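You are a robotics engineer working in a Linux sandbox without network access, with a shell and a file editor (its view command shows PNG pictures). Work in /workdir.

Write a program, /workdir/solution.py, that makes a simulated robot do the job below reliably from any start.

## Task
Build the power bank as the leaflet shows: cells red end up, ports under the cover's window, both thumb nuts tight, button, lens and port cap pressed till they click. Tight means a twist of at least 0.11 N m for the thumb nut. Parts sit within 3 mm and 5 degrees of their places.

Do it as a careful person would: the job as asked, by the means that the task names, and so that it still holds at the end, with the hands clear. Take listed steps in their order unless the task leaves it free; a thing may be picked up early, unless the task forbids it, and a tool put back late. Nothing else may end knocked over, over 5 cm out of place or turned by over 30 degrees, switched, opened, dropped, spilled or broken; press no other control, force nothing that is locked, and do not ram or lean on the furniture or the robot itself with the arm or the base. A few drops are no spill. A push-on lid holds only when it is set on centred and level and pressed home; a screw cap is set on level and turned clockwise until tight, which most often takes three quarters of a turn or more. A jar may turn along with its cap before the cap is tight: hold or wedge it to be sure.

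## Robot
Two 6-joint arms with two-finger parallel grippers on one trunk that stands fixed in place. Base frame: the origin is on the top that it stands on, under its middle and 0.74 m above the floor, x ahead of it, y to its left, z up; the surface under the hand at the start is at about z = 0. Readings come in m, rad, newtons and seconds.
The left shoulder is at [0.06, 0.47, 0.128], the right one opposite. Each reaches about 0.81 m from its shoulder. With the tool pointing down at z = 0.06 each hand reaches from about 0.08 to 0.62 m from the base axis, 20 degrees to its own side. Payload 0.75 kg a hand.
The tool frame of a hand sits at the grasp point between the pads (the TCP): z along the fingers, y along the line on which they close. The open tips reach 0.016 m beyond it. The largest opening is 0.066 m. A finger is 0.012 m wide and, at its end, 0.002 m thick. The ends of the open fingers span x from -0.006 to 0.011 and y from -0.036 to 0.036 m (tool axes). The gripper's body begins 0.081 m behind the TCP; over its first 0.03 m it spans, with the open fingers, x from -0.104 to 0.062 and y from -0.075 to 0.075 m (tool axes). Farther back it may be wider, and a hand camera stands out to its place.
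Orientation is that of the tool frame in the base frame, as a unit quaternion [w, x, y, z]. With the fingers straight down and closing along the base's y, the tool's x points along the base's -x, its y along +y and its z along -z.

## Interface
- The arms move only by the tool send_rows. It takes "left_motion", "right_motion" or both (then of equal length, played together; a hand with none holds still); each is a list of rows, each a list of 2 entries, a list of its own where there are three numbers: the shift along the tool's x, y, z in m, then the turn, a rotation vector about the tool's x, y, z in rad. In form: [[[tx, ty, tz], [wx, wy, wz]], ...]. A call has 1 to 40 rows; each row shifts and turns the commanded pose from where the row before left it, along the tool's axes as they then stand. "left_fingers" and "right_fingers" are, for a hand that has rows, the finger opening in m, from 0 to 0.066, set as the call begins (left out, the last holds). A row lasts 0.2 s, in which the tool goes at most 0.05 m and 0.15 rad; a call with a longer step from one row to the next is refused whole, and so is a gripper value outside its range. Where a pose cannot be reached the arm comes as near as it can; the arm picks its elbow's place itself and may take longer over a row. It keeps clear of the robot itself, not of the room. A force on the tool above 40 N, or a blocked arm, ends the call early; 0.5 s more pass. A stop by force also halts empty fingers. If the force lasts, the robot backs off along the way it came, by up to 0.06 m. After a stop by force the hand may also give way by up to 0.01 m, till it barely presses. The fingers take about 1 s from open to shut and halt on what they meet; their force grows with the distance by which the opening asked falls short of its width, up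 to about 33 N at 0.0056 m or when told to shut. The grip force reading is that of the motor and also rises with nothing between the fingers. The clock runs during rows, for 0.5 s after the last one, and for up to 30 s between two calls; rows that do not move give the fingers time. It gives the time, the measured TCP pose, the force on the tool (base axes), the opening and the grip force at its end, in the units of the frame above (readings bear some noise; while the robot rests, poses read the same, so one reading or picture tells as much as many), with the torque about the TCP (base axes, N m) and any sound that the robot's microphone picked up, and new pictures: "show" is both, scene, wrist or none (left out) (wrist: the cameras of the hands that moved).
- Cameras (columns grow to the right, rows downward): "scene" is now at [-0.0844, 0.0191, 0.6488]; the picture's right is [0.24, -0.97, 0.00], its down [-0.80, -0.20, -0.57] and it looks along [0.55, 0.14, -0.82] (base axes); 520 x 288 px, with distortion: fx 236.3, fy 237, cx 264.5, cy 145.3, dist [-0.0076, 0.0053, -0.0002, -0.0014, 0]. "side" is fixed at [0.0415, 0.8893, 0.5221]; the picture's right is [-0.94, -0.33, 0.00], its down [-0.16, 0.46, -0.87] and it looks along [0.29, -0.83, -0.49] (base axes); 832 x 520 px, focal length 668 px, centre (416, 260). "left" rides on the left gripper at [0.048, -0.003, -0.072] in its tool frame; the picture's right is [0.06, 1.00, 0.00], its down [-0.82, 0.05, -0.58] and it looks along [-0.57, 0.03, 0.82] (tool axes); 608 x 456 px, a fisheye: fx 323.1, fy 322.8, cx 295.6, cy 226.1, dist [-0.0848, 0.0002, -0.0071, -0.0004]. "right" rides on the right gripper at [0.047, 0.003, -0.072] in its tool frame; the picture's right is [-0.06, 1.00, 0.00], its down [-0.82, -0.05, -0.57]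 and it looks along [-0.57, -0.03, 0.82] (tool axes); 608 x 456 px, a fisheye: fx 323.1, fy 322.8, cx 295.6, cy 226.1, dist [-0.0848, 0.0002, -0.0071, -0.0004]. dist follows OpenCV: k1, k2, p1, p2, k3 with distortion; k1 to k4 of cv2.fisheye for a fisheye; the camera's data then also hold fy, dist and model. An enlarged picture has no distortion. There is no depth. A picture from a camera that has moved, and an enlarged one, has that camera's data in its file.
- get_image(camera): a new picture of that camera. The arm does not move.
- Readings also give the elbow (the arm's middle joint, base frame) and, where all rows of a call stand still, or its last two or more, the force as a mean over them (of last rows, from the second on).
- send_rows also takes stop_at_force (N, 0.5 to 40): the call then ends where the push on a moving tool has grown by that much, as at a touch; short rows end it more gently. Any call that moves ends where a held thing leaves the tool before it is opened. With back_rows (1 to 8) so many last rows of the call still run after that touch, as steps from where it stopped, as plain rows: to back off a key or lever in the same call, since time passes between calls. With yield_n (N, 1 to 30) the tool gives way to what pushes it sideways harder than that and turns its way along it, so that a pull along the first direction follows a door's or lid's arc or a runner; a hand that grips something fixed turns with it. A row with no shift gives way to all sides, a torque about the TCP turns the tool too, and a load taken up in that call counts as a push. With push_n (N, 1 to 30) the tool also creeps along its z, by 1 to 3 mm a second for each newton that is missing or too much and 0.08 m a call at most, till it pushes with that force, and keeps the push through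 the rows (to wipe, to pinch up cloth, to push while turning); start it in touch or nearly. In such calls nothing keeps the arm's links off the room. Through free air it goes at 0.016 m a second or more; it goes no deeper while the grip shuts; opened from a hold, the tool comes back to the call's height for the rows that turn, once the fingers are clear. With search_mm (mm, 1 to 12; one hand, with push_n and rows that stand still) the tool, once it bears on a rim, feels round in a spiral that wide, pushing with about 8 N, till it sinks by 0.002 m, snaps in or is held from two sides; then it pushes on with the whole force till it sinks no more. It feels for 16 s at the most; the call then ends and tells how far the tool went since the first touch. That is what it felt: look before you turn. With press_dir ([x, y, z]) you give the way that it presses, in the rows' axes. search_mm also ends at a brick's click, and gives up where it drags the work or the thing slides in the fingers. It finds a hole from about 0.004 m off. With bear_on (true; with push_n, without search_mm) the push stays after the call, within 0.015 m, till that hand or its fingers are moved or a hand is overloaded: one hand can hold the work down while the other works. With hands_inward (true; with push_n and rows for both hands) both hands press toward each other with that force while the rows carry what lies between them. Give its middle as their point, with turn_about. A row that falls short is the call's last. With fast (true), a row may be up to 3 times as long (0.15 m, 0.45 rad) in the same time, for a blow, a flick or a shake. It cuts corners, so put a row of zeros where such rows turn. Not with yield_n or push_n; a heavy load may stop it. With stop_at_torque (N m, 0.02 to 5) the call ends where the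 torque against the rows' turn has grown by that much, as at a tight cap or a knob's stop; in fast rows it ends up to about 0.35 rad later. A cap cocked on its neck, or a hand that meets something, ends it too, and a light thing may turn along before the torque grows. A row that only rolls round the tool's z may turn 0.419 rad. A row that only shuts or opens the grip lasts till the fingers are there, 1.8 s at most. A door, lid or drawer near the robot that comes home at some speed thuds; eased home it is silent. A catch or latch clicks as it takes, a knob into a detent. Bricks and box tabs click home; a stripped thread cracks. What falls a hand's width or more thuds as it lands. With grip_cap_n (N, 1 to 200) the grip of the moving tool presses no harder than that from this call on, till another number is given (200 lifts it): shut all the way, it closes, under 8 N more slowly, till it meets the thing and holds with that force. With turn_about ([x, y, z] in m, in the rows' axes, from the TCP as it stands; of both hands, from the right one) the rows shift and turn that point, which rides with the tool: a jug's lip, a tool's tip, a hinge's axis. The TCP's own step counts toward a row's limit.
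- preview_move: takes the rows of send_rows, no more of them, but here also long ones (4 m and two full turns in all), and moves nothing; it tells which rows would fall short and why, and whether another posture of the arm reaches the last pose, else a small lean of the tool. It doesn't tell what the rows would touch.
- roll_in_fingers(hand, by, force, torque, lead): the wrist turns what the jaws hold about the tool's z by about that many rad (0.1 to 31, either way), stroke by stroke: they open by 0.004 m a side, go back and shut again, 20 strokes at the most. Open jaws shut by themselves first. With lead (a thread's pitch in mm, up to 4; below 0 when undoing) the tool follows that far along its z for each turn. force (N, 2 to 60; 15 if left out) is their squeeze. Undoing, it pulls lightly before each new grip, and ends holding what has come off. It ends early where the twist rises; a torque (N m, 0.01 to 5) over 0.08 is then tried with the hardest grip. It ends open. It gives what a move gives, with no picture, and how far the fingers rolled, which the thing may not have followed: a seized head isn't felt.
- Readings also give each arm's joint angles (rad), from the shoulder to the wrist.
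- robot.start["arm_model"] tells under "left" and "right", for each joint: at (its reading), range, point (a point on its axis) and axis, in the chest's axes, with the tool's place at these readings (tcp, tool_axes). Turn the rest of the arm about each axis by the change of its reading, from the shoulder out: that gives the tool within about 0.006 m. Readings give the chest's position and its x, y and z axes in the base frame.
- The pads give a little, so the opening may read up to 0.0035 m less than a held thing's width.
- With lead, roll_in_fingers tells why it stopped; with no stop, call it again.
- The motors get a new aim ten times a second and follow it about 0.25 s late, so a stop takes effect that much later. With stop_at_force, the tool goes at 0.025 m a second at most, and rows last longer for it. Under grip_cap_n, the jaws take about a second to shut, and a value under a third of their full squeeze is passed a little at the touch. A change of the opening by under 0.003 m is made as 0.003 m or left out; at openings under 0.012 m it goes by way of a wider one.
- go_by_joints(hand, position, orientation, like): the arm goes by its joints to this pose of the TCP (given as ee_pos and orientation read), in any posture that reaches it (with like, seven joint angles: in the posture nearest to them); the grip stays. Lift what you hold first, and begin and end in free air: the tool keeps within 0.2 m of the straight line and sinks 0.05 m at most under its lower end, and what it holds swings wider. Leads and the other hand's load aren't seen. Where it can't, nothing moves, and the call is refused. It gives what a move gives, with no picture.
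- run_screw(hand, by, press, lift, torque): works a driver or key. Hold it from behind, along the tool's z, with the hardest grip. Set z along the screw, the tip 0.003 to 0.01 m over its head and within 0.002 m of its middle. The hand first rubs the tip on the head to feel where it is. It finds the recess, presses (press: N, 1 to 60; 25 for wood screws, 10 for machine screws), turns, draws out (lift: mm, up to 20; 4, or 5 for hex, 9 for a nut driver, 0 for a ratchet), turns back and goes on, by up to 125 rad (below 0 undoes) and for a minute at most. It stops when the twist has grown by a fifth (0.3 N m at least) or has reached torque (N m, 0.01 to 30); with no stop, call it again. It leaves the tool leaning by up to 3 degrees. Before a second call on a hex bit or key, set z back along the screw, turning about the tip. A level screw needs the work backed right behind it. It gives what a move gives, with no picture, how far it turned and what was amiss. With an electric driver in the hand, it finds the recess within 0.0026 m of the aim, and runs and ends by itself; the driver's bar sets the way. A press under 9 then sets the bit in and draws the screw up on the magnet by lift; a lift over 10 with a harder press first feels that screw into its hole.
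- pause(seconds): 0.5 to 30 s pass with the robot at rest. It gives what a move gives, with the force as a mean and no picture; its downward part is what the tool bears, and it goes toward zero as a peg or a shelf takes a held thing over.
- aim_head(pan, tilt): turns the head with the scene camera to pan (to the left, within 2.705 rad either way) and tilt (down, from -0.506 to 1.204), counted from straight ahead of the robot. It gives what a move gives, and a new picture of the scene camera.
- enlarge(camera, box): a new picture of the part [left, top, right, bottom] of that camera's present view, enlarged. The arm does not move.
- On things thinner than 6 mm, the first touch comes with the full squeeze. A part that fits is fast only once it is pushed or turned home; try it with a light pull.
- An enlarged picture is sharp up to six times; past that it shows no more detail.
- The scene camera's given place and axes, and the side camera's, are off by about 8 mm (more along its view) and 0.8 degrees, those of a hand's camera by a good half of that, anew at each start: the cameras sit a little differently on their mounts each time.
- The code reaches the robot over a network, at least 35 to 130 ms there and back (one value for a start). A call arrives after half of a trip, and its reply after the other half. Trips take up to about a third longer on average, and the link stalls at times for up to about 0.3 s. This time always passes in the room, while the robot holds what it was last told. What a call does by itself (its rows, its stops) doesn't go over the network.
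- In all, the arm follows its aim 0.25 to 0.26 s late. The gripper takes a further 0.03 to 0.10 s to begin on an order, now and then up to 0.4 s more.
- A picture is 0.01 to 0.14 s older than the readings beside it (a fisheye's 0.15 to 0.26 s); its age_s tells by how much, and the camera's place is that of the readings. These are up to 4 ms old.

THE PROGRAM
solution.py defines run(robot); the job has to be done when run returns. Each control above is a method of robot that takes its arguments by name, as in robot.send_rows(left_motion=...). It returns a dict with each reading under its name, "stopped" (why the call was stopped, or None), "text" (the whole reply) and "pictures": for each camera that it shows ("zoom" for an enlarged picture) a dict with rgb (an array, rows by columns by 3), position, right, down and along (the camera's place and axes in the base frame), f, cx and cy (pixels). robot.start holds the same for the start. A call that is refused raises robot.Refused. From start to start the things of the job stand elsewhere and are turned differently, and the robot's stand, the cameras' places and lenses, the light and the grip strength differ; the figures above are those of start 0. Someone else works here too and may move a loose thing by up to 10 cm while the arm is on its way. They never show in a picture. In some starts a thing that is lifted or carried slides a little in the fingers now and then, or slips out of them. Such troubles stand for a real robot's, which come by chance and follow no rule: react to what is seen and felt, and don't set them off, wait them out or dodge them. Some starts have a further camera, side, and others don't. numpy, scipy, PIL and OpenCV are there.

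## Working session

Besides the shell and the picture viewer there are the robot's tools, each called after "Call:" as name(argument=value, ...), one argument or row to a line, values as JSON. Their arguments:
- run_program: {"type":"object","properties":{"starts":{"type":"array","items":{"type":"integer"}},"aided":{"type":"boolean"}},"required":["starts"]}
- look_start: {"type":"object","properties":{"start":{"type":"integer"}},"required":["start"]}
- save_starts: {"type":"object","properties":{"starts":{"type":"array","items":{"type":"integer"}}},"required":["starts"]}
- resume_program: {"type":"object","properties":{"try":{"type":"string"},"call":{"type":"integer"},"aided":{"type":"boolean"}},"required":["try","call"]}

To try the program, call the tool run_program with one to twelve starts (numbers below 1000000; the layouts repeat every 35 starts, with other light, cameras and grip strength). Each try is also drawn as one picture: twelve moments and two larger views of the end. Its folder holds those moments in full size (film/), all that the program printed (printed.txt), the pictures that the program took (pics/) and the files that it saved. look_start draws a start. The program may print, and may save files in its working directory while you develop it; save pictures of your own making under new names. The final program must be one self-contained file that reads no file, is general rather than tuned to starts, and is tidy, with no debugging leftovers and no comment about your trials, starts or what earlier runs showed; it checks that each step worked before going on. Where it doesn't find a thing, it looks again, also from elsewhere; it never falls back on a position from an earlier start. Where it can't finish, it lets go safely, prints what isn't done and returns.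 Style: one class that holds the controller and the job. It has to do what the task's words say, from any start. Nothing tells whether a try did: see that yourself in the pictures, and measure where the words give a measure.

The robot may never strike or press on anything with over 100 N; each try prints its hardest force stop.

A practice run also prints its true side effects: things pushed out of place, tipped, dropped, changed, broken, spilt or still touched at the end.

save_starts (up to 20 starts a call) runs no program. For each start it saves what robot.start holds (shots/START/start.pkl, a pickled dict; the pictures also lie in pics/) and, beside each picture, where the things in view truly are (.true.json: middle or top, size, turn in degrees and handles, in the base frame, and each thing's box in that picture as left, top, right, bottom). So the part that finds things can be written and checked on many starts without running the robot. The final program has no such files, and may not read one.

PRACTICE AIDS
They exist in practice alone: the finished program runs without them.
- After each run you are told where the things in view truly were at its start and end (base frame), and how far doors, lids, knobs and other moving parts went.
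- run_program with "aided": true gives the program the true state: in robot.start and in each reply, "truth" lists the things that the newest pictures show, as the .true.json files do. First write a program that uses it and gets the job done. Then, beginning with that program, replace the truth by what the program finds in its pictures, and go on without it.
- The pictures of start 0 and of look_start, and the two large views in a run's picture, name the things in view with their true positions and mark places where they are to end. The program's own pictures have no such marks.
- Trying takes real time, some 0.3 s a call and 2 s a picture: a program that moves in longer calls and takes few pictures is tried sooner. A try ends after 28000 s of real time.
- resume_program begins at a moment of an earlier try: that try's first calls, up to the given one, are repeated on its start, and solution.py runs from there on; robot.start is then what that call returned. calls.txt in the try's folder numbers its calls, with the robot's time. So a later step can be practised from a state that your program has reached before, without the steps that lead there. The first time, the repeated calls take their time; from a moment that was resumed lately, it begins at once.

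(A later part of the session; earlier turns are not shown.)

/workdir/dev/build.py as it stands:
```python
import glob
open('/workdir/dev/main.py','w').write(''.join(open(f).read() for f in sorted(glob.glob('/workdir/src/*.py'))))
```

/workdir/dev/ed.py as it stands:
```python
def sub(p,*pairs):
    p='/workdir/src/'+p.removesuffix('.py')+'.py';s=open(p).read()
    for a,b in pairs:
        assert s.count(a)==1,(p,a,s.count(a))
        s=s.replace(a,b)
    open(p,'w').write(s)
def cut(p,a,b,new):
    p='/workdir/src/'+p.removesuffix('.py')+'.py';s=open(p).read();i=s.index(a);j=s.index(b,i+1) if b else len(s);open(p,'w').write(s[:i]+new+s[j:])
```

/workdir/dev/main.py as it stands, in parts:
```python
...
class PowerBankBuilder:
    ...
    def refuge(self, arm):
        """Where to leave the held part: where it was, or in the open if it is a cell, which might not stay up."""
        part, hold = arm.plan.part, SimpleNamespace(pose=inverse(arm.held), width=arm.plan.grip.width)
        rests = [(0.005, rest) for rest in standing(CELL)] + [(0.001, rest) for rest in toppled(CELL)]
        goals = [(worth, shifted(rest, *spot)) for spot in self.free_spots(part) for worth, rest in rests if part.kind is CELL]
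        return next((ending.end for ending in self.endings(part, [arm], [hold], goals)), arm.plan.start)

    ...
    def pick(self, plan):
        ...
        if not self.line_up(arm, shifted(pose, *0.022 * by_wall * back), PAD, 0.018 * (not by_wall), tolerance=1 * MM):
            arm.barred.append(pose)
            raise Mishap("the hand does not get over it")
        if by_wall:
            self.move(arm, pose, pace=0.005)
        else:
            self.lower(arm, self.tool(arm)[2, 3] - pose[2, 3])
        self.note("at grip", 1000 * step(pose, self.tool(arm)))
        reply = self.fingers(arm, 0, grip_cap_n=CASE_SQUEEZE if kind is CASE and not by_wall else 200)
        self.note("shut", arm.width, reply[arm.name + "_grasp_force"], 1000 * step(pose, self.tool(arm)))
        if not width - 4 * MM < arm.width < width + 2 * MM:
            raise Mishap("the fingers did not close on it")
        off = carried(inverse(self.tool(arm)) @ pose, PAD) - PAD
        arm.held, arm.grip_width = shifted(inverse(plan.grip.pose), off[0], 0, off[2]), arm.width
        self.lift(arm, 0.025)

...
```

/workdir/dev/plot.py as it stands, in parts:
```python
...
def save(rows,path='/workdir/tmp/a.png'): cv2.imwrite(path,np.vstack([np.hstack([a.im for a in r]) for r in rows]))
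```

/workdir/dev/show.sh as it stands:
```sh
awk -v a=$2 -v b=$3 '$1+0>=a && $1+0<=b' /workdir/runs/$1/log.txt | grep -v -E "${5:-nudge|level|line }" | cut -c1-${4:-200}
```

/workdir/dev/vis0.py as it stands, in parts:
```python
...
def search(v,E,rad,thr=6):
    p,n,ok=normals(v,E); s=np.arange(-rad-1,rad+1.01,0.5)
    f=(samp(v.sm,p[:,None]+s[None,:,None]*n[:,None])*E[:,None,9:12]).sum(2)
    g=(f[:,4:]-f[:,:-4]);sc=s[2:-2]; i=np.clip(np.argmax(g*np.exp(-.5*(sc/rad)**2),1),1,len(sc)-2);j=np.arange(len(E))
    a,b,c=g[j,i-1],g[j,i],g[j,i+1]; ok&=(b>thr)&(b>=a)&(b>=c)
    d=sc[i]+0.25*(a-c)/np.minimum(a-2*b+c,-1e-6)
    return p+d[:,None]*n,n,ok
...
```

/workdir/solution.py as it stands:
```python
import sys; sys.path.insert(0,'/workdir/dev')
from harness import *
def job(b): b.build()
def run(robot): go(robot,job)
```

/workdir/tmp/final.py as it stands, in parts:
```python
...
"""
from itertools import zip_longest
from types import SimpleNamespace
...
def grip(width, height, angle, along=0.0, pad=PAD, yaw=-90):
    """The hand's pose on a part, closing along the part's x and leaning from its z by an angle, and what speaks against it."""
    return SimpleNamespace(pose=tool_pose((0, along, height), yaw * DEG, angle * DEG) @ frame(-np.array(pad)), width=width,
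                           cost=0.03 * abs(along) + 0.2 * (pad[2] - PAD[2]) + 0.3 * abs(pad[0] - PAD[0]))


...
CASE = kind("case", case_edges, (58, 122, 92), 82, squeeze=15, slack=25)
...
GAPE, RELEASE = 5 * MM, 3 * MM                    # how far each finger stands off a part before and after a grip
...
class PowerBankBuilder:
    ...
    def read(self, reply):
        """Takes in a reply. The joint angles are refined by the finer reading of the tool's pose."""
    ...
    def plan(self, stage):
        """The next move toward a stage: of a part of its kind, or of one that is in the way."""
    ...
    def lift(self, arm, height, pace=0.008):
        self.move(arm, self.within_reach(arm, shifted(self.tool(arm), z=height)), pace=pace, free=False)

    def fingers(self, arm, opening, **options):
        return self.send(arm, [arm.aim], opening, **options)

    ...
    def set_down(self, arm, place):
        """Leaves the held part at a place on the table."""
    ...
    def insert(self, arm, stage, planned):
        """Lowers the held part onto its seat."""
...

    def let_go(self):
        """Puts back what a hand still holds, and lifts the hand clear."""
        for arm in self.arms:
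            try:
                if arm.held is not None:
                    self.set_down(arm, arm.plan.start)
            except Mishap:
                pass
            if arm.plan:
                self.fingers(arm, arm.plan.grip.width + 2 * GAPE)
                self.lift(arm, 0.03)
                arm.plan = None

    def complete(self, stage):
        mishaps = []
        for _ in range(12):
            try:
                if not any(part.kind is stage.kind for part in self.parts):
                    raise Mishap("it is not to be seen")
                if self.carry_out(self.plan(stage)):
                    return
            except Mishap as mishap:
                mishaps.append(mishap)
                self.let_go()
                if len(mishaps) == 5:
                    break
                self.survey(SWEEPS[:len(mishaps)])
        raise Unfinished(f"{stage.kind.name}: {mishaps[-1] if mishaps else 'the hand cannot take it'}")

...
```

```bash
cd /workdir; grep -n -B12 -A12 "stopped: " runs/051_start97/log.txt | grep -v nudge | grep -B10 -A10 -i "force\|40" | cut -c1-190 | head -70; echo; bash dev/show.sh 051_start99 495 565 170 nudge; ls runs/051_start97 runs/051_start97/film
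```

```text
430:  [769] stopped: stopped in row 21 (left hand): the torque grew by the amount asked; the commanded pose is now the measured one
431-769 roll -0.01 [305.95 221.54 137.09] [ 3.  -2.4  0.3] [0.2, 0.21, -0.14] 0.0166
432-770 roll -0.05 [306.04 221.53 137.03] [-1.6  1.9 -0.2] [0.01, -0.03, 0.14] 0.0165
433-771 roll -0.10 [306.17 221.69 137.01] [ 0.3 -1.7  0.4] [0.17, 0.03, 0.13] 0.0165
434-772 roll -0.16 [306.19 221.69 137.02] [-2.4  2.6  0.2] [0.0, -0.08, 0.15] 0.0165
435-773 roll -0.22 [306.31 221.67 137.03] [-2.7  1.8  0.2] [0.03, -0.09, 0.21] 0.0165
436-774 roll -0.28 [306.36 221.66 137.02] [-1.2  0.6  0.6] [0.0, -0.01, 0.22] 0.0165
437-775 roll -0.34 [306.38 221.66 137.03] [ 1.6  0.4 -0.2] [0.1, 0.11, 0.26] 0.0165
438-782 stack [-2.05 -0.06  0.59 -0.01 -0.06  1.3 ] 0.95 194
439-782 inspect thumb nut [-0.37 -1.36  0.58 -3.7  11.28 22.67] 0.98
440-== 16: call 782 clock 1166 cpu 56
441-782   level [-1000.0]
442-782   level [np.float64(4.8)]
--
504-864 roll -2.29 [306.33 119.43 136.04] [ 5.2 -4.6  0.4] [0.21, 0.04, 0.05] 0.0163
505-866 roll 2.68 [304.19 118.62 135.58] [ 2.3 -2.1 -0.4] [-0.05, 0.05, -0.02] 0.0243
507-869 roll -2.29 [305.55 120.22 134.83] [ 4.1 -3.1  0.6] [-0.16, -0.11, 0.09] 0.0168
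508-871 roll 2.69 [303.91 119.96 135.05] [-1.1  0.4  0.4] [0.02, -0.06, -0.02] 0.0238
510-873 line 0 [-0.64  0.42 -0.01] 0.2
512-876 roll -2.29 [306.11 119.76 136.09] [ 1.1 -0.5 -0.2] [0.05, 0.06, 0.06] 0.0165
513-878 roll 2.69 [304.61 119.   136.36] [ 1.3 -1.9  0.6] [0.2, 0.14, 0.01] 0.0245
515:  [881] stopped: stopped in row 21 (left hand): the torque grew by the amount asked; the commanded pose is now the measured one
516-881 roll -0.03 [305.43 119.44 136.05] [ 1.3 -1.1 -0.4] [0.14, 0.22, -0.12] 0.0168
517-882 roll -0.06 [305.42 119.37 136.04] [-3.1  3.3 -0.1] [-0.14, 0.0, 0.18] 0.0168
518-883 roll -0.12 [305.51 119.37 136.05] [-4.7  6.5 -0.2] [-0.31, -0.09, 0.18] 0.0168
519-884 roll -0.18 [305.5  119.37 136.05] [-3.5  4.5 -0.3] [-0.23, -0.06, 0.23] 0.0168
520-885 roll -0.23 [305.77 119.28 135.98] [ 2.4 -4.6  0.8] [0.33, 0.2, 0.22] 0.0168
521-886 roll -0.29 [305.8  119.16 135.87] [-1.8  2.2  0.1] [-0.32, -0.13, 0.24] 0.0168
522-893 stack [-2.27  1.81  0.78 -0.02 -0.1  -6.  ] 0.96 186
523-893 inspect thumb nut [-0.47  0.16  0.41 -0.03 14.47  9.61] 1.0
524-== 17: call 893 clock 1407 cpu 60
525-893   level [np.float64(-2.6)]
526-893   level [np.float64(5.0)]
527-893 PLAN right button shift 5.0 alpha 0 [430.56 -91.87   8.  ] [290. -50.   8.] tilts 0 0
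--
558-933 in [ 0.12  0.05 -5.17 12.46  3.58 -5.13] [-3.9  6.   3.1]
559-933 down [ 0.12  0.05  0.83 12.46  3.58 -5.13] [-3.9  6.   3.1] 0.0118
560-939 stack [-2.26  1.77  0.91 -0.02 -0.12 -6.84] 0.74 176
561-939 inspect button [ 0.94 -0.38  0.03  2.75  3.32  0.83] 1.0
563-942 line 0 [0.77 1.89 0.01] -1.5
565-943 line 1 [0.23 0.5  0.02] -1.5
567-944 touch [ 0.42  0.33 -0.24 -3.57  2.31  3.76] [-3.   3.7  3.5]
568-945 push 14 [ 0.55  0.3  -0.56 -1.84  1.32  2.96] [ 4.8 -4.9 21.3]
569-946 push 21 [ 0.37  0.33 -0.78 -2.8   2.66  3.58] [ 3.3 -3.1 27.7]
570:  [947] stopped: stopped in row 2 (left hand): the force on the tool passed its limit at 40 N (the readings are from after the stop); the commanded pose is now the mea
571-947 TEXT {'heard': 'snap'} clock: 1489.3 | left joints allow a turn about the tool's z of: [2.269, -3.665] | heard: snap | stops so far: 1, the hardest at 40 N | stopped in row 2 (left h
572-947 push 27 [ 1.7   0.81 -1.33 -3.08 -0.06  5.28] [ 0.3 -0.8  0.8]
573-953 stack [-2.44  2.    1.02 -0.03 -0.14 -6.49] 0.73 177
574-953 inspect button [ 0.94 -0.26 -1.14 -1.52  1.33 -0.36] 1.0
575-== 18: call 953 clock 1496 cpu 66
576-953   level [np.float64(4.4)]
577-953 PLAN left lens fit 4.4 alpha 0 [457.61 170.7    8.  ] [305.35 142.   114.02] tilts 0 0
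578-957 measure lens [-0.79 -0.31 -0.44 -0.53 -1.34  0.22] 1.0 0.98
580-959 line 0 [-0.15 -0.27 -0.  ] -1.9
582-960 at grip [ 0.08  0.49 -1.03 -2.04  5.8   1.31]

497 held spacer [ 0.4   1.19  0.71 32.04 -8.64 -0.02] 0.94 from plan [ 0.4   0.5   3.01 32.05 -8.6   0.06]
498 stack [ 0.25 -0.09  0.04  0.   -0.    1.22] 0.96 24
500 line 0 [0.82 3.9  0.02] 0.4
501 line 1 [ 0.2  -0.58  0.08] 2.6
502 line 2 [ 0.32 -0.86  0.06] 0.4
503 line 3 [-0.39  0.97  0.03] -0.1
504 line 4 [ 0.94 -0.07  0.07] 0.6
505 line 5 [ 0.49 -0.66  0.07] 1.2
506 in [  0.93  -1.     1.02 -12.21  17.86  18.54] [-5.8  6.4  8.9]
507 stir [ 1.72 -1.67  0.81 -9.73 15.5  15.36] [-0.7  2.8 12. ]
508 stir [  3.5   -3.26   0.64 -13.26  13.69  16.81] [ 3.3 -3.5 12.7]
509 stir [-0.2  -5.03 -6.3  -5.66 21.24 11.41] [-0.3 -6.1  3.4]
509 JAM
514 held spacer [ 0.05  0.21  0.21 24.57 -7.12 -0.01] 0.94 from plan [  0.45   0.7    3.22  56.6  -15.77   0.12]
515 stack [ 1.06  0.96  0.03  0.   -0.    7.31] 1.0 24
517 line 0 [-0.16  4.02  0.  ] -1.0
518 line 1 [0.27 0.02 0.08] 0.8
519 in [  1.    -0.67   1.08 -16.1    7.93  14.48] [-6.2  7.8  8.9]
520 stir [  1.52  -1.51   0.99 -13.14   9.22  20.83] [-2.8  4.4 11.2]
521 stir [  2.33  -2.53   0.79 -17.56   9.53  19.41] [-1.8  2.7 10.5]
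522 stir [  4.05  -3.17   0.87 -20.95   7.34  24.9 ] [ 0.4  0.2 10.8]
522 JAM
527 held spacer [  0.29   0.19   0.21  24.23 -24.94  -0.29] 0.98 from plan [  0.74   0.88   3.45  80.85 -40.69  -0.46]
528 stack [ 0.83 -0.05  0.04  0.   -0.    5.61] 1.0 24
530 line 0 [0.61 1.98 0.  ] -0.9
531 line 1 [0.77 0.6  0.05] -0.1
532 line 2 [ 0.28 -0.5   0.06] 0.9
533 in [  2.37  -1.18   0.96 -13.37  15.29  14.27] [-6.1  7.3 10.4]
534 stir [  3.16  -1.86   0.65 -11.82  13.33  15.44] [ 0.1  2.1 13.7]
535 stir [  3.69  -2.52   0.59 -12.03  15.04  16.86] [ 3.7 -1.4 15.4]
536 stir [  5.1   -2.84   0.69 -14.74  10.51  20.07] [-1.4  3.4 11.1]
536 JAM
541 held spacer [  0.23   1.03   0.76   2.54 -19.3   -0.22] 0.93 from plan [  0.94   1.85   4.29  83.4  -59.97  -1.26]
542 stack [ 0.98 -0.52  0.04  0.   -0.    6.7 ] 1.0 24
544 line 0 [1.98 2.07 0.01] -2.1
545 line 1 [ 0.31 -0.54  0.03] 0.7
546 line 2 [-0.05 -0.03  0.02] 0.1
547 in [ -0.68  -0.13   1.62 -12.19  14.36   8.85] [-8.9  9.1  9.6]
548 stir [  0.47  -1.76   1.52 -13.9   15.35  11.84] [ 1.1  1.1 16.7]
549 stir [  1.16  -2.6    1.57 -14.6   11.38  10.3 ] [ 0.8  1.9 14.5]
550 stir [  1.85  -3.21   1.4  -14.24   8.28  11.77] [ 3.4 -0.3 16. ]
550 JAM
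555 held spacer [  0.03   0.2    0.08   8.25 -15.75  -0.19] 0.8 from plan [  0.96   2.04   4.38  91.69 -75.7   -1.76]
556 stack [ 1.04 -0.67  0.04  0.   -0.    7.15] 1.0 24
558 line 0 [1.22 2.55 0.02] -3.0
559 line 1 [ 0.6  -0.72  0.05] -0.4
560 line 2 [0.53 0.29 0.05] -0.8
561 in [ 0.84  2.23 -8.03  6.19 22.33 12.09] [-1.3  1.8  5.5]
562 down [ 0.78  0.71  1.93 -0.12  0.7   1.97] [ 1.4  2.6 15.7] 0.0103
runs/051_start97:
calls.txt
ck_1.pkl
ck_10.pkl
ck_11.pkl
ck_12.pkl
ck_13.pkl
ck_14.pkl
ck_15.pkl
ck_16.pkl
ck_17.pkl
ck_18.pkl
ck_19.pkl
ck_2.pkl
ck_20.pkl
ck_3.pkl
ck_4.pkl
ck_5.pkl
ck_6.pkl
ck_7.pkl
ck_8.pkl
ck_9.pkl
dev.pkl
film
film.png
log.txt
pics
printed.txt
solution.py

runs/051_start97/film:
00_0s.png
01_41s.png
02_88s.png
03_130s.png
04_226s.png
05_359s.png
06_551s.png
07_719s.png
08_889s.png
09_1045s.png
10_1303s.png
11_1612s.png
```

```bash
cd /workdir; python3 - <<'E'
from PIL import Image
ims=[Image.open(f'runs/051_start{s}/film.png') for s in (97,98,99,72,73,74,75,76)]
print(ims[0].size)
ims[0].convert('RGB').save('tmp/a.jpg',quality=85)
E
for s in 97 98 99 72 73 74 75 76; do echo $s $(grep -c "heard': 'snap'" runs/051_start$s/log.txt) $(grep "inspect" runs/051_start$s/log.txt | tail -1 | cut -c1-90); grep "heard" runs/051_start$s/log.txt | sed "s/.*TEXT {'heard': \([^}]*\)}.*/\1/" | sort | uniq -c | tr '\n' ' '; echo; done
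```

```text
(1280, 1000)
97 3 1027 inspect port cap [ 0.89 0.81 -0.56 -0.89 -2.48 2.85] 0.95
      3 'snap' 
98 3 1122 inspect port cap [ 0.8 0.74 -0.52 -0.93 -1.35 0.38] 0.98
      3 'snap' 
99 3 1097 inspect port cap [ 0.79 0.66 -0.57 -2.1 1.24 -0.41] 0.95
      3 'snap' 
72 3 978 inspect port cap [ 0.09 0.88 0.08 2.96 -2.77 -0.64] 0.93
      3 'snap' 
73 3 1095 inspect port cap [ 0.8 0.89 -0.55 -2.13 -1.17 -5.03] 0.98
      3 'snap' 
74 3 1022 inspect port cap [ 0.31 1.03 -0.23 -4.4 -3.8 -4.16] 0.96
      3 'snap' 
75 3 1008 inspect port cap [ 0.37 0.7 0.28 -5.3 -4.06 -5.33] 0.88
      3 'snap' 
76 3 1024 inspect port cap [ 1.29 0.44 -0.87 1.71 -0.97 0.39] 0.99
      3 'snap' 
```

View /workdir/tmp/a.jpg

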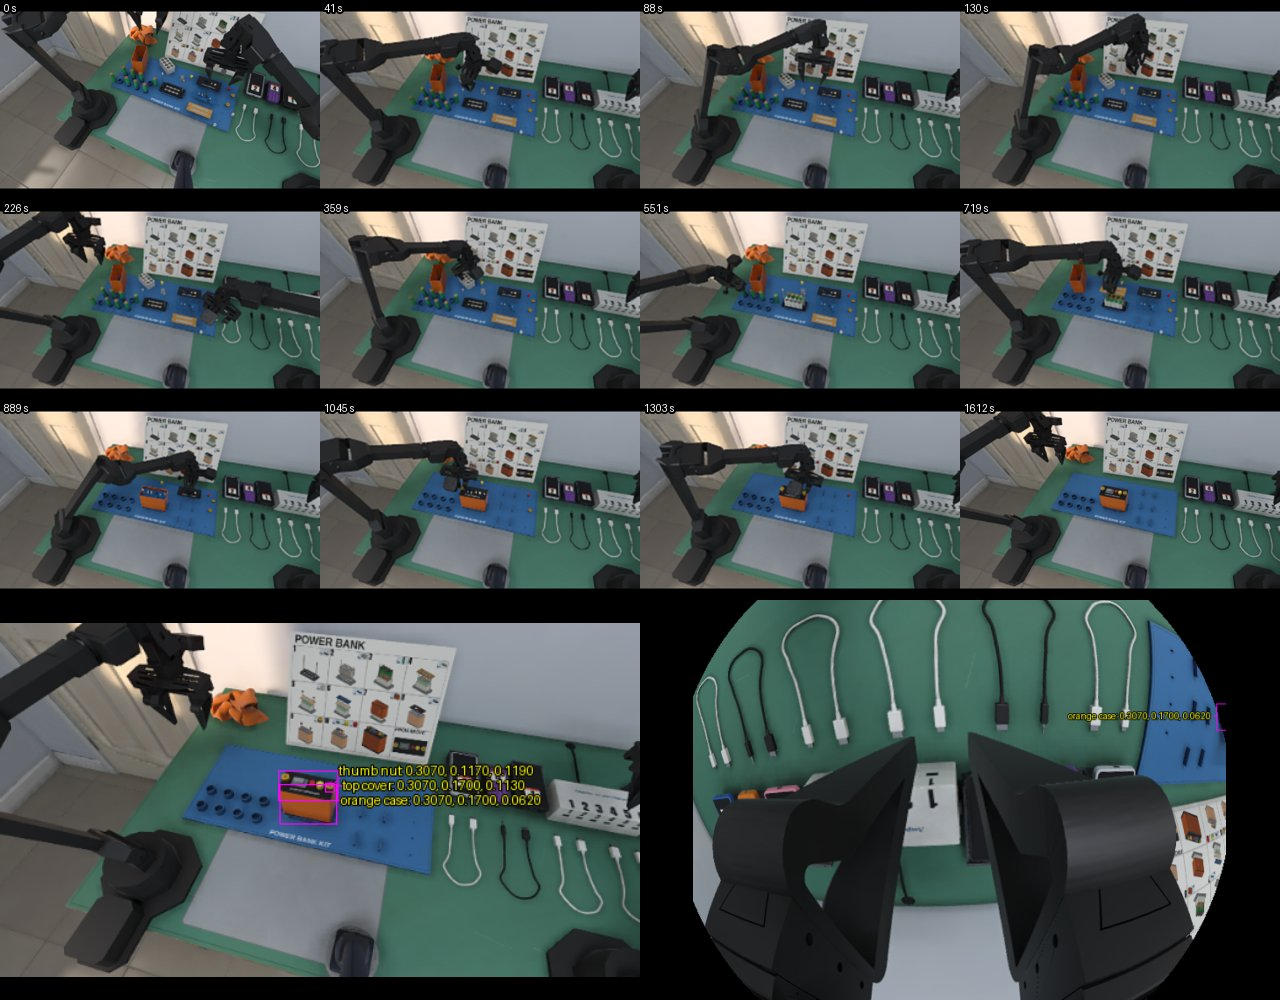

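```bash
cd /workdir; sed -n 200,450p src/a_geom.py; cat dev/final.py
```

```text
        if view.model == "radial":
            flat = flat * np.polyval([*view.dist[1::-1], 1], np.minimum((flat ** 2).sum(-1, keepdims=True), 4))
    return flat * view.focal + view.centre


def sample(image, spots, blend=cv2.INTER_LINEAR):
    grid = spots.reshape(len(spots), -1, 2).astype(np.float32)
    return cv2.remap(image, grid, None, blend).reshape(spots.shape[:-1] + image.shape[2:])


def in_sight(view, spots):
    return sample(view.clear, spots, cv2.INTER_NEAREST) > 0


# ---------------------------------------------------------------- edges
# An edge sample is a row of twelve: its place, its direction, the way to the inside,
# and the colour by which the inside exceeds the outside.

BRIGHT = np.array([0.33, 0.33, 0.33])
REDDER = np.array([1.0, 0.0, 0.0])
WARM = np.array([0.7, 0.0, -0.7])
RED = np.array([0.7, -0.7, 0.0])
GREEN = np.array([0.0, 0.7, -0.7])
BLACK = np.array([0.0, -0.5, -0.8])
UP = np.array([0.0, 0.0, 1.0])


def edge_rows(places, directions, inward, colour):
    return np.hstack([np.broadcast_to(column, np.shape(places)) for column in (places, directions, inward, colour)])


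def circle(radius, count=24, centre=(0, 0)):
    """A plan outline: points and their outward normals."""
    angles = (np.arange(count) + 0.5) * 2 * np.pi / count
    outward = np.c_[np.cos(angles), np.sin(angles), np.zeros(count)]
    return radius * outward + (*centre, 0), outward


def rectangle(half_x, half_y, spacing=3 * MM, centre=(0, 0), corner=1 * MM):
    points, normals = [], []
    for outward, reach, half in (((1, 0), half_x, half_y), ((0, 1), half_y, half_x),
                                 ((-1, 0), half_x, half_y), ((0, -1), half_y, half_x)):
        for along in np.linspace(corner - half, half - corner, max(2, int(2 * half / spacing))):
            points.append((outward[0] * reach - outward[1] * along, outward[1] * reach + outward[0] * along, 0))
            normals.append((*outward, 0))
    return np.array(points) + (*centre, 0), np.array(normals, float)


def rim(outline, height, colour):
    points, outward = outline
    return edge_rows(points + height * UP, np.cross(UP, outward), -outward, colour)


def silhouette(outline, bottom, top, colour, eye, fillet=0.0):
    """The upper and lower border of an upright prism with rounded edges, as the eye sees it."""
    points, outward = outline
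    out, borders = ((eye - points) * outward).sum(1), []
    for height, way in ((top, 1), (bottom, -1)):
        over = way * (eye[2] - height)
        slant = np.arctan2(np.abs(out), abs(over))[:, None]
        edges = rim(outline, height, colour)
        edges[:, :3] += fillet * ((np.cos(slant) - 1) * outward + way * (np.sin(slant) - 1) * UP)
        edges[:, 6:9] -= way * UP
        borders.append(edges[(out > 0) != (over > 0)])
    return np.vstack(borders)


def flanks(radius, bottom, top, colour, eye, count=12, centre=(0, 0)):
    """The two sides of an upright cylinder, as the eye sees them."""
    toward = eye[:2] - centre
    distance = np.linalg.norm(toward)
    if distance < 1.5 * radius:
        return np.zeros((0, 12))
    angles = np.arctan2(toward[1], toward[0]) + np.arccos(radius / distance) * np.repeat((1, -1), count)
    outward = np.c_[np.cos(angles), np.sin(angles), 0 * angles]
    heights = np.tile(np.linspace(bottom, top, count), 2)[:, None]
    return edge_rows(radius * outward + (*centre, 0) + heights * UP, UP, -outward, colour)


def cylinder(radius, bottom, top, colour, eye, fillet=0.0, centre=(0, 0)):
    count = int(np.clip((top - bottom) / (1.5 * MM), 3, 20))
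    return np.vstack([silhouette(circle(radius, 32, centre), bottom, top, colour, eye, fillet),
                      flanks(radius, bottom + MM, top - MM, colour, eye, count, centre)])


def block(half_x, half_y, bottom, top, colour, eye, rounding=0.2 * MM):
    """The outline of an upright block with rounded corners, as the eye sees it."""
    edges = [silhouette(rectangle(half_x, half_y, corner=rounding + MM), bottom, top, colour, eye)]
    for corner in ((1, 1), (1, -1), (-1, 1), (-1, -1)):
        sides = flanks(rounding, bottom + MM, top - MM, colour, eye, int((top - bottom) / (3 * MM)),
                       (np.array([half_x, half_y]) - rounding) * corner)
        edges.append(sides[np.all(sides[:, 6:8] * corner < 0, axis=1)])
    return np.vstack(edges)


def clear_of(edges, eye, radius, bottom, top):
    """The samples that the eye sees neither before nor behind an upright cylinder."""
    sight = (eye - edges[:, :3]) / np.linalg.norm(eye - edges[:, :3], axis=1, keepdims=True)
    line = edges[:, None, :3] + np.linspace(-0.02, 0.02, 41)[:, None] * sight[:, None]
    return edges[~np.any((np.hypot(line[..., 0], line[..., 1]) < radius) & (line[..., 2] > bottom) & (line[..., 2] < top), axis=1)]


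def past(edges, eye, half_x, half_y, height):
    """The samples that the eye sees neither before nor behind a level rectangle."""
    crossings = edges[:, :2] + (eye[:2] - edges[:, :2]) * (height - edges[:, 2:3]) / (eye[2] - edges[:, 2:3])
    return edges[np.any(np.abs(crossings) > (half_x, half_y), axis=1)]


def placed(pose, edges):
    turn = pose[:3, :3].T
    return np.hstack([carried(pose, edges[:, :3]), edges[:, 3:6] @ turn, edges[:, 6:9] @ turn, edges[:, 9:]])


def edges_in(view, model, pose):
    """The model's samples that the view shows, with their pixels and their inward normals there."""
    camera = inverse(pose) @ view.pose
    edges = model(camera[:3, 3])
    spots = pixels(view, edges[:, :3], camera)
    seen = in_sight(view, spots) & ((edges[:, :3] - camera[:3, 3]) @ camera[:3, 2] > 0.02)
    edges, spots = edges[seen], spots[seen]
    along = pixels(view, edges[:, :3] + 1e-4 * edges[:, 3:6], camera) - spots
    inward = pixels(view, edges[:, :3] + 1e-4 * edges[:, 6:9], camera) - spots
    normals = along[:, ::-1] * (1, -1) / (np.linalg.norm(along, axis=1, keepdims=True) + 1e-12)
    return edges, spots, normals * np.sign((normals * inward).sum(1, keepdims=True))


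def nearest_steps(view, edges, spots, normals, reach):
    """For each sample, how far along its normal the picture has its colour step, and whether it has one."""
    offsets = np.arange(-np.ceil(reach) - 1.5, np.ceil(reach) + 1.6, 0.5)
    lines = spots[:, None] + offsets[:, None] * normals[:, None]
    profile = sample(view.smooth, lines)
    change, offsets = profile[:, 4:] - profile[:, :-4], offsets[2:-2]
    rise = np.maximum((change * edges[:, None, 9:]).sum(2), view.any_step * np.linalg.norm(change, axis=2))
    weighted = np.sqrt(np.maximum(rise, 0)) * np.exp(-0.3 * (offsets / reach) ** 2)
    peak = (rise[:, 1:-1] >= rise[:, :-2]) & (rise[:, 1:-1] >= rise[:, 2:])
    best = np.argmax(weighted[:, 1:-1] * peak, axis=1) + 1
    each = np.arange(len(edges))
    before, top, after = rise[each, best - 1], rise[each, best], rise[each, best + 1]
    found = peak[each, best - 1] & (top > 5)
    return offsets[best] + 0.25 * (before - after) / np.minimum(before - 2 * top + after, -1e-6), found


def edge_misses(views, model, pose, pixel_reach, reach):
    """For the samples that have an edge within reach: how each moves with the pose, its miss and
    the reach, in pixels. Also gives the number of samples in sight."""
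    found_rows, total = [np.zeros((0, 8))], 0
    for view in views:
        edges, spots, normals = edges_in(view, model, pose)
        if len(edges):
            camera = inverse(pose) @ view.pose
            width = pixel_reach + reach * view.focal[0] / np.median(np.linalg.norm(edges[:, :3] - camera[:3, 3], axis=1))
            miss, found = nearest_steps(view, edges, spots, normals, width)
            moved = pixels(view, edges[:, None, :3] + 1e-5 * np.eye(3), camera) - spots[:, None]
            slope = (moved * normals[:, None]).sum(2) / 1e-5
            found_rows.append(np.c_[slope, np.cross(edges[:, :3], slope), miss, np.full(len(miss), width)][found])
            total += len(edges)
    rows = np.vstack(found_rows)
    return rows[:, :6], rows[:, 6], rows[:, 7], total


def fit(views, model, pose, spread, reach):
    """Fits a model's pose to the views, from a pose that is off by about spread (six, in the mat's axes).

    Reach is how far off the edges may be at first. Gives the pose, the information that the pictures
    hold about it, the share of the model's samples that have an edge, and their lead over the others.
    """
    axes = np.kron(np.eye(2), pose[:3, :3])
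    first, prior = pose, axes.T @ np.diag(np.asarray(spread, float) ** -2) @ axes
    for narrowing in (1, 0.7, 0.45, 0.3, 0.15, 0.05, 0):
        rows, misses, widths, _ = edge_misses(views, model, pose, 1.5, 0.15 * MM + narrowing * reach)
        change, so_far = np.zeros(6), step(first, pose)
        for _ in range(4):
            weights = 1 / (1 + (4 * (misses - rows @ change) / widths) ** 2) / (0.3 * widths) ** 2
            information = rows.T @ (rows * weights[:, None])
            change = np.linalg.solve(information + prior, rows.T @ (weights * misses) - prior @ so_far)
        pose = pose @ frame(change[:3], change[3:])
    _, misses, widths, total = edge_misses(views, model, pose, 1.0, 0.5 * MM)
    hits = (np.abs(misses) < 0.6 * widths).sum()
    return SimpleNamespace(pose=pose, information=information, share=hits / max(total, 12), lead=2 * hits - total, count=total)


def scan(view, model, poses, reach, count=4):
    """Slides each pose over the table by up to reach and gives the poses whose edges match best."""
    distance = np.linalg.norm(poses[0][:3, 3] - view.pose[:3, 3])
    pitch = max(1.5 * distance / view.focal[0], reach / 18)
    blur = pitch * view.focal[0] / distance
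    image = cv2.GaussianBlur(view.smooth, (0, 0), 0.7 * blur)
    axis = np.arange(-np.ceil(reach / pitch), np.ceil(reach / pitch) + 1) * pitch
    shifts = np.array([(x, y, 0) for x in axis for y in axis])
    ranked = []
    for pose in poses:
        edges, _, normals = edges_in(view, model, pose)
        thin = slice(None, None, 1 + len(edges) // 250)
        edges, normals = placed(pose, edges[thin]), normals[thin]
        if len(edges) < 6:
            continue
        spots = pixels(view, edges[:, None, :3] + shifts)
        across = 1.2 * blur * normals[:, None]
        rise = ((sample(image, spots + across) - sample(image, spots - across)) * edges[:, None, 9:]).sum(2)
        score = (np.tanh(rise / 25) * in_sight(view, spots)).mean(0).reshape(len(axis), -1).astype(np.float32)
        for index in np.flatnonzero(score == cv2.dilate(score, np.ones((5, 5)))):
            ranked.append((score.flat[index], shifted(pose, *shifts[index])))
    return [pose for _, pose in sorted(ranked, key=lambda entry: -entry[0])[:count]]


def grid(low, high, grain, height=0.0):
    xs, ys = np.meshgrid(np.arange(low[0], high[0], grain), np.arange(low[1], high[1], grain), indexing="ij")
    return np.dstack([xs, ys, np.full_like(xs, height)])


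def mosaic(views, places):
    """The colours of places, mostly from the nearest and steepest views, and which of the places are in sight."""
    total, weights = 0.0, 0.0
    for view in views:
        spots, ray = pixels(view, places), view.pose[:3, 3] - places
        weight = in_sight(view, spots) * (ray @ view.pose[:3, 2] < 0) * (ray[..., 2] / (ray ** 2).sum(2)) ** 3
        total, weights = total + weight[..., None] * sample(view.smooth, spots), weights + weight
    return total / (weights[..., None] + 1e-9), weights > 0


def matches(views, model, rests, floor, count):
    """Tries a model, in each of its resting poses, all over the floor (a grid of places) and gives
    the best matches of its outline, as seen from above, with the mosaic at the outline's height."""
    grain, margin, size = floor[1, 0, 0] - floor[0, 0, 0], 55, floor.shape[:2]
    gradients, rises = {}, {}
    best, chosen = np.zeros(size, np.float32), np.zeros(size, int)
    for index, rest in enumerate(rests):
        edges = placed(rest, model(carried(inverse(rest), UP)))
        edges = edges[np.abs(edges[:, 5]) < 0.7]
        edges = edges[::1 + len(edges) // 130]
        level = round(np.median(edges[:, 2]) / (4 * MM))
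        if level not in gradients:
            colours, shown = mosaic(views, floor + 4 * MM * level * UP)
            inside = cv2.erode(shown.astype(np.uint8), np.ones((3, 3)))[..., None]
            gradients[level] = [slope * inside for slope in np.gradient(colours, axis=(0, 1))]
        score = np.zeros(size, np.float32)
        normals = np.cross(edges[:, 3:6], UP)
        normals *= np.sign((normals * edges[:, 6:9]).sum(1, keepdims=True))
        headings = np.round(np.arctan2(normals[:, 1], normals[:, 0]) / (np.pi / 8)) % 16 * np.pi / 8
        for (i, j), heading, colour in zip(np.round(edges[:, :2] / grain).astype(int) + margin, headings, edges[:, 9:]):
            key = level, heading, tuple(colour)
            if key not in rises:
                rise = (np.cos(heading) * gradients[level][0] + np.sin(heading) * gradients[level][1]) @ colour
                rises[key] = np.pad(np.tanh(rise / 12).astype(np.float32), margin)
            score += rises[key][i:i + size[0], j:j + size[1]]
        score /= len(edges)
        chosen[score > best] = index
        best = np.maximum(best, score)
    peaks = np.argwhere((best == cv2.dilate(best, np.ones((9, 9)))) & (best > 0.1))
    peaks = peaks[np.argsort(-best[tuple(peaks.T)])[:count]]
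    return [(best[i, j], shifted(rests[chosen[i, j]], *floor[i, j])) for i, j in peaks]
import glob,re,ast,sys
s=''.join(open(f).read() for f in sorted(glob.glob('/workdir/src/*.py')))
s=''.join(l for l in s.splitlines(True) if not re.match(r'\s*(self\.note\(|self\.fits\.append\(|note\()',l))
s=s.replace(', self.note)',')').replace(', note):','):')
s=s.replace('        reply = self.fingers(arm, 0, grip_cap_n=kind','        self.fingers(arm, 0, grip_cap_n=kind')
ast.parse(s);assert 'note' not in s
open(sys.argv[1] if len(sys.argv)>1 else '/workdir/solution.py','w').write(s);print(len(s.splitlines()),'lines')
```

```bash
cd /workdir; python3 - <<'E'
import sys;sys.path.insert(0,'dev')
from ed import *
cut('f_hand','    def let_go(self):','    def complete(','''    def let_go(self):
        """Puts back what a hand still holds, and lifts the hand clear."""
        for arm in self.arms:
            for _ in range(2):
                if arm.held is not None:
                    with suppress(Mishap):
                        self.set_down(arm, self.refuge(arm))
            if arm.plan:
                arm.held = None
                self.fingers(arm, arm.plan.grip.width + 2 * GAPE)
                self.lift(arm, 0.03)
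                arm.plan = None

''')
sub('a_geom',('from itertools import','from contextlib import suppress\nfrom itertools import'))
sub('f_hand',('        reply = self.fingers(arm, 0, grip_cap_n=CASE','        self.fingers(arm, 0, grip_cap_n=CASE'),('arm.width, reply[arm.name + "_grasp_force"], ','arm.width, '))
E
sed -i '/grip_cap_n=kind/d' dev/final.py
python3 dev/build.py; python3 dev/final.py tmp/final.py; cat > dev/lint.py <<'E'
import ast,sys,re,collections
s=open(sys.argv[1]).read();t=ast.parse(s)
loads=collections.Counter(n.id for n in ast.walk(t) if isinstance(n,ast.Name) and isinstance(n.ctx,ast.Load))
attrs=collections.Counter(n.attr for n in ast.walk(t) if isinstance(n,ast.Attribute) and isinstance(n.ctx,ast.Load))
for n in t.body:
    names=[n.name] if isinstance(n,(ast.FunctionDef,ast.ClassDef)) else [a.asname or a.name for a in n.names] if isinstance(n,(ast.Import,ast.ImportFrom)) else [x.id for x in ast.walk(n) if isinstance(x,ast.Name) and isinstance(x.ctx,ast.Store)]
    for a in names:
        if not loads[a]: print('unused global',a)
    if isinstance(n,ast.ClassDef):
        for m in n.body:
            if isinstance(m,ast.FunctionDef) and not attrs[m.name]: print('unused method',m.name)
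for f in ast.walk(t):
    if isinstance(f,ast.FunctionDef):
        st={n.id for n in ast.walk(f) if isinstance(n,ast.Name) and isinstance(n.ctx,ast.Store)}|{a.arg for a in f.args.args}
        ld={n.id for n in ast.walk(f) if isinstance(n,ast.Name) and isinstance(n.ctx,ast.Load)}
        if st-ld-{'_','self'}: print('unused local',f.name,st-ld-{'_'})
for n in ast.walk(t):
    if isinstance(n,ast.Call) and getattr(n.func,'id','')=='SimpleNamespace':
        for k in n.keywords:
            if k.arg and not attrs[k.arg]: print('unused field',k.arg)
L=s.splitlines()
print(collections.Counter(min(len(l)//10*10,170) for l in L if len(l)>=120))
print([f.name for f in ast.walk(t) if isinstance(f,ast.FunctionDef) and not ast.get_docstring(f)])
print([l for l in L if re.search(r'(#|""").*\b(start \d|trial|tried|run \d|layout|TODO|debug)',l,re.I)])
E
python3 dev/lint.py tmp/final.py; awk 'length>130{print NR": "$0}' tmp/final.py
```

```text
1678 lines
unused method __init__
unused global run
unused field force
Counter({120: 48, 130: 9, 140: 5, 150: 1})
['shifted', 'inverse', 'turn_of', 'yaw_of', 'tilt_of', 'between', 'carried', 'forward', 'joints_for', 'conceal', 'given_pose', 'sample', 'in_sight', 'edge_rows', 'rectangle', 'rim', 'cylinder', 'placed', 'grid', 'cage_edges', 'cell_edges', 'plate_edges', 'spacer_edges', 'board_edges', 'case_edges', 'cover_edges', 'nut_edges', 'cap_edges', 'button_edges', 'lens_edges', 'standing', 'toppled', 'middle_of', 'floor_under', 'hole_guide', 'rod_guide', 'cover_guide', 'same_place', 'run', '__init__', 'mount', 'reaches', 'lag', 'picture', 'park', 'sweep', 'lift', 'fingers', 'release', 'measure_guide', 'complete', 'prepare', 'build', 'model']
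[]
300:     return edges[~np.any((np.hypot(line[..., 0], line[..., 1]) < radius) & (line[..., 2] > bottom) & (line[..., 2] < top), axis=1)]
506:     mouths = [rim(rectangle(27 * MM, 59 * MM, corner=3 * MM), end, -REDDER) for end in (0, 92 * MM) if (eye[2] - end) * (end - MM) > 0]
603: CAP.grips += [grip(24 * MM, (13 + abs(lean) / 16) * MM, lean, yaw=0) for lean in LEANS]      # along its rib, to get it out of a tight place
606:     flat.grips += [grip(flat.width, 0.4 * flat.height, 0, pad=(PAD[0], 0, 0.0162 - 0.4 * flat.height), yaw=yaw) for yaw in (-90, 90)]
628:     return [frame(kind.half[0] * UP, (0, 0, yaw * DEG)) @ frame(turn=(0, np.pi / 2, 0)) @ frame(-kind.height / 2 * UP) for yaw in range(0, 180, 9)]
638:     waists, reaches = (8 * MM if kind is NUT else kind.height / 2) + np.array((0, 3, -3)[:1 + 2 * anywhere]) * MM, (0.011, 0.014, 0.0165)
779:             rests = standing(each) + toppled(each) + [resting(each, 0, 180)] * (each is not SPACER) + toppled(each, 43, 45) * (each is NUT)
786:     guesses = [(each, refit(views, each, settled(each, found.pose))) for each, found in sorted(guesses, key=lambda guess: -guess[1].lead)[:10]]
806: SWEEPS = ([("left", (0.32, y, 0.2), 0, (-24, -4, 16)) for y in (0.48, 0.29, 0.09)] + [("right", (0.32, -0.12, 0.2), 0, (-24, -4, 16))],
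807:           [("left", (x, y, 0.21), -90, (-20, 15)) for x, y in ((0.39, 0.2), (0.39, 0.45), (0.22, 0.5), (0.19, 0.25), (0.27, 0.05))]
885:         return bool(np.all(q > JOINT_LOW) and np.all(q < JOINT_HIGH) and q[2] + arm.calibration[2] > 0.4 and from_trunk.min() > 0.105)
1173:         for option in max(pairs, key=lambda pair: pair[0].rating + pair[1].rating + 0.002 * abs(np.cos(pair[0].heading - first)), default=()):
1175:             views.append(self.close_look(option.arm, self.look(option.arm), middle + (kind.half[1] + kind.height / 2) * np.r_[np.eye(3), -np.eye(3)]))
1238:         for index in np.argsort(-np.minimum(clear - size, 0.04) - 3 * places[:, 2] + 0.02 * np.linalg.norm(places - BASE, axis=1)):
1261:             goals = [(self.best_plan(part, shifted(stand, *spot), endings).rating, shifted(stand, *spot)) for spot in spots for stand in stands]
```

```bash
cd /workdir; cp tmp/final.py tmp/final_before.py; cp -r src tmp/src_before_tidy; grep -nE '^.{121,}$' src/*.py | grep -vE ':\s*(self\.note\(|self\.fits\.append\(|note\()' | sed 's/^src\///'
```

```text
a_geom.py:136:    points = carried(forward(side, q), [(0, 0, 0.03), (0, opening / 2, -0.049), (0, -opening / 2, -0.049), (-0.007, 0, -0.114)])
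a_geom.py:300:    return edges[~np.any((np.hypot(line[..., 0], line[..., 1]) < radius) & (line[..., 2] > bottom) & (line[..., 2] < top), axis=1)]
a_geom.py:351:            width = pixel_reach + reach * view.focal[0] / np.median(np.linalg.norm(edges[:, :3] - camera[:3, 3], axis=1))
a_geom.py:379:    return SimpleNamespace(pose=pose, information=information, share=hits / max(total, 12), lead=2 * hits - total, count=total)
b_kit.py:50:                     + [rim(rectangle(7.1 * MM, 2.7 * MM, 1.3 * MM, (0, y)), 11.5 * MM, REDDER) for y in (0.0261, 0.0101)]
b_kit.py:55:    mouths = [rim(rectangle(27 * MM, 59 * MM, corner=3 * MM), end, -REDDER) for end in (0, 92 * MM) if (eye[2] - end) * (end - MM) > 0]
b_kit.py:114:    return np.vstack([outline[0] + height * UP for height in np.linspace(bottom, top, int((top - bottom) / spacing) + 2)])
b_kit.py:118:    """The hand's pose on a part, closing along the part's x and leaning from its z by an angle, and what speaks against it."""
b_kit.py:119:    return SimpleNamespace(pose=tool_pose((across, along, height), yaw * DEG, angle * DEG) @ frame(-np.array(pad)), width=width,
b_kit.py:134:        alike=[flip @ frame(turn=(0, 0, 2 * np.pi * turn / turns)) for flip in [np.eye(4)] + flips for turn in range(turns)],
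b_kit.py:152:CAP.grips += [grip(24 * MM, (13 + abs(lean) / 16) * MM, lean, yaw=0) for lean in LEANS]      # along its rib, to get it out of a tight place
b_kit.py:155:    flat.grips += [grip(flat.width, 0.4 * flat.height, 0, pad=(PAD[0], 0, 0.0162 - 0.4 * flat.height), yaw=yaw) for yaw in (-90, 90)]
b_kit.py:156:WALL_GRIPS = [grip(2 * MM, 83 * MM, way * angle, wall * MM, yaw=0, across=way * 12 * MM)      # in the mouth of a fallen case
b_kit.py:168:    return [resting(kind, yaw, 0, lift) for lift in lifts for yaw in range(0, 360 // kind.turns, 15 if kind.round else 4)]
b_kit.py:177:    return [frame(kind.half[0] * UP, (0, 0, yaw * DEG)) @ frame(turn=(0, np.pi / 2, 0)) @ frame(-kind.height / 2 * UP) for yaw in range(0, 180, 9)]
b_kit.py:187:    waists, reaches = (8 * MM if kind is NUT else kind.height / 2) + np.array((0, 3, -3)[:1 + 2 * anywhere]) * MM, (0.011, 0.014, 0.0165)
b_kit.py:198:    """The slant of a flat part that lies with one edge on something, and grips on it whose fingers both reach the floor."""
b_kit.py:209:SOUGHT = ([(CASE, standing(CASE), None, False), (CASE, on_its_side(CASE), None, True), (CAGE, standing(CAGE), None, False)]
b_kit.py:221:    + [skin(rectangle(0.013, 0.003, centre=(x, y + end)), MAT_TOP, z) for x, y, z in RESTS.values() for end in (-0.034, 0.034)]
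b_kit.py:259:                           drop=drop * MM, crowd=crowd * MM, bite=(4.5 if kind is CELL else 0.4 * min(entry - height, 8)) * MM)
b_kit.py:311:    return [pose for score, pose in sorted(rated, key=lambda entry: -entry[0])[:count + 3] if score > (0.35 if hue else 0.25)]
b_kit.py:317:    return SimpleNamespace(pose=pose, share=np.mean([each.share for each in fits]), lead=sum(each.lead for each in fits))
b_kit.py:326:            rests = [resting(each, np.arctan2(pose[0, 2], -pose[1, 2]) / DEG + turn, 90) for turn in (0, 180)] + standing(each)
b_kit.py:328:            rests = standing(each) + toppled(each) + [resting(each, 0, 180)] * (each is not SPACER) + toppled(each, 43, 45) * (each is NUT)
b_kit.py:330:            rests = [resting(each, yaw_of(pose) / DEG + turn) for turn in (-8, 0, 8)] + on_its_side(each) * (each is CASE)
b_kit.py:334:                    guesses.append((each, fit(views, each.edges, start, (0.003, 0.003, 0.0015, 0.06, 0.06, 0.2), doubt / 4)))
b_kit.py:335:    guesses = [(each, refit(views, each, settled(each, found.pose))) for each, found in sorted(guesses, key=lambda guess: -guess[1].lead)[:10]]
c_ctl.py:5:CALIBRATION_SPREAD = np.r_[[0.008] * 3, [0.04] * 3, [0.012, 0.012, 0.005], [0.008, 0.008, 0.015], [0.004] * 3, [0.008] * 3]
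c_ctl.py:18:SWEEPS = ([("left", (0.32, y, 0.2), 0, (-24, -4, 16)) for y in (0.48, 0.29, 0.09)] + [("right", (0.32, -0.12, 0.2), 0, (-24, -4, 16))],
c_ctl.py:19:          [("left", (x, y, 0.21), -90, (-20, 15)) for x, y in ((0.39, 0.2), (0.39, 0.45), (0.22, 0.5), (0.19, 0.25), (0.27, 0.05))]
c_ctl.py:23:SEEK = np.array([(0, 0), (0, 0), (1, 0), (-1, 0), (0, 1), (0, -1)]) * 1.2 * MM      # offsets for a part that does not go in
c_ctl.py:24:SLIDES = np.array([(0, 0, -3), (0, 0, -6), (0, 0, -9), (3, 0, -2), (-3, 0, -2), (0, 3, -2), (0, -3, -2), (0, 0, 3)]) * MM
c_ctl.py:54:                            q=None, aim=None, way=np.zeros(6), trim=np.zeros((2, 6)), adrift=False, unanchored=0, rested=True,
c_ctl.py:97:        return bool(np.all(q > JOINT_LOW) and np.all(q < JOINT_HIGH) and q[2] + arm.calibration[2] > 0.4 and from_trunk.min() > 0.105)
c_ctl.py:263:        found = max((fit([view], model, start, (0.02,) * 3 + (0.06,) * 3, min(doubt + 2 * MM, 7 * MM)) for start in starts),
c_ctl.py:301:        return self.move(arm, *self.column(arm, self.tool(arm), height), *self.column(arm, pose, height)[::-1], pose, **options)
d_find.py:36:                        part = next((part for part in known if part.kind is kind and same_place(part, kind, pose, 0.003)), None)
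d_find.py:39:                        part = loose_part(kind, fit(views, kind.edges, pose, (0.003, 0.003, 0.004, 0.02, 0.02, 0.05), 2.5 * MM))
d_find.py:59:                        yield SimpleNamespace(arm=arm, pose=pose, heading=heading, rating=room + clear - 0.02 * distance)
d_find.py:66:        pairs = [(a, b) for a in options for b in options if a.arm is b.arm and 1 < (a.heading - b.heading) % (2 * np.pi) < 2.5]
d_find.py:67:        for option in max(pairs, key=lambda pair: pair[0].rating + pair[1].rating + 0.002 * abs(np.cos(pair[0].heading - first)), default=()):
d_find.py:69:            views.append(self.close_look(option.arm, self.look(option.arm), middle + (kind.half[1] + kind.height / 2) * np.r_[np.eye(3), -np.eye(3)]))
e_plan.py:26:        goals = [(worth, pose, self.obstacles(pose, [part])) for worth, pose in sorted(goals, key=lambda goal: -goal[0])]
e_plan.py:55:            places = places[np.linalg.norm((places - middle_of(shunned.kind, shunned.pose))[:, :2], axis=1) > NEXT_TO + 0.005]
e_plan.py:61:        for index in np.argsort(-np.minimum(clear - size, 0.04) - 3 * places[:, 2] + 0.02 * np.linalg.norm(places - BASE, axis=1)):
e_plan.py:84:            goals = [(self.best_plan(part, shifted(stand, *spot), endings).rating, shifted(stand, *spot)) for spot in spots for stand in stands]
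e_plan.py:98:        yield self.endings(part, self.arms, turning_grips(kind, (45, 60, 75, 82, 90, 98, 105, 120, 135, 148), True), goals)
e_plan.py:122:        goals = [(worth, shifted(rest, *spot)) for spot in self.free_spots(part) for worth, rest in rests if part.kind is CELL]
f_hand.py:33:        """Turns some joints a little and lets the others rest. One that creeps in free air shows that the aim is off."""
f_hand.py:40:        self.send(arm, [aim + change * turned * min((row + 1) / rows, 1) + offset for row, offset in enumerate(offsets)])
f_hand.py:101:        view = self.close_look(arm, wide, np.vstack([carried(shifted(pose, z=slide), kind.skin) for slide in (0, -0.008)]))
f_hand.py:103:        swings = [tool @ frame(PAD, (0, way * angle * DEG, 0)) @ frame(-PAD) @ arm.held for angle in SWINGS for way in (1, -1)]
f_hand.py:274:            view = self.close_look(arm, self.look(arm), carried(self.base, skin(rectangle(0.03, 0.06), 0.04, 0.11, 0.05)))
f_hand.py:276:            found = max((fit([view], kind.edges, shifted(seat, z=height), (0.001, 0.001, 0.002, 0.02, 0.02, 0.02), 2.5 * MM)
```

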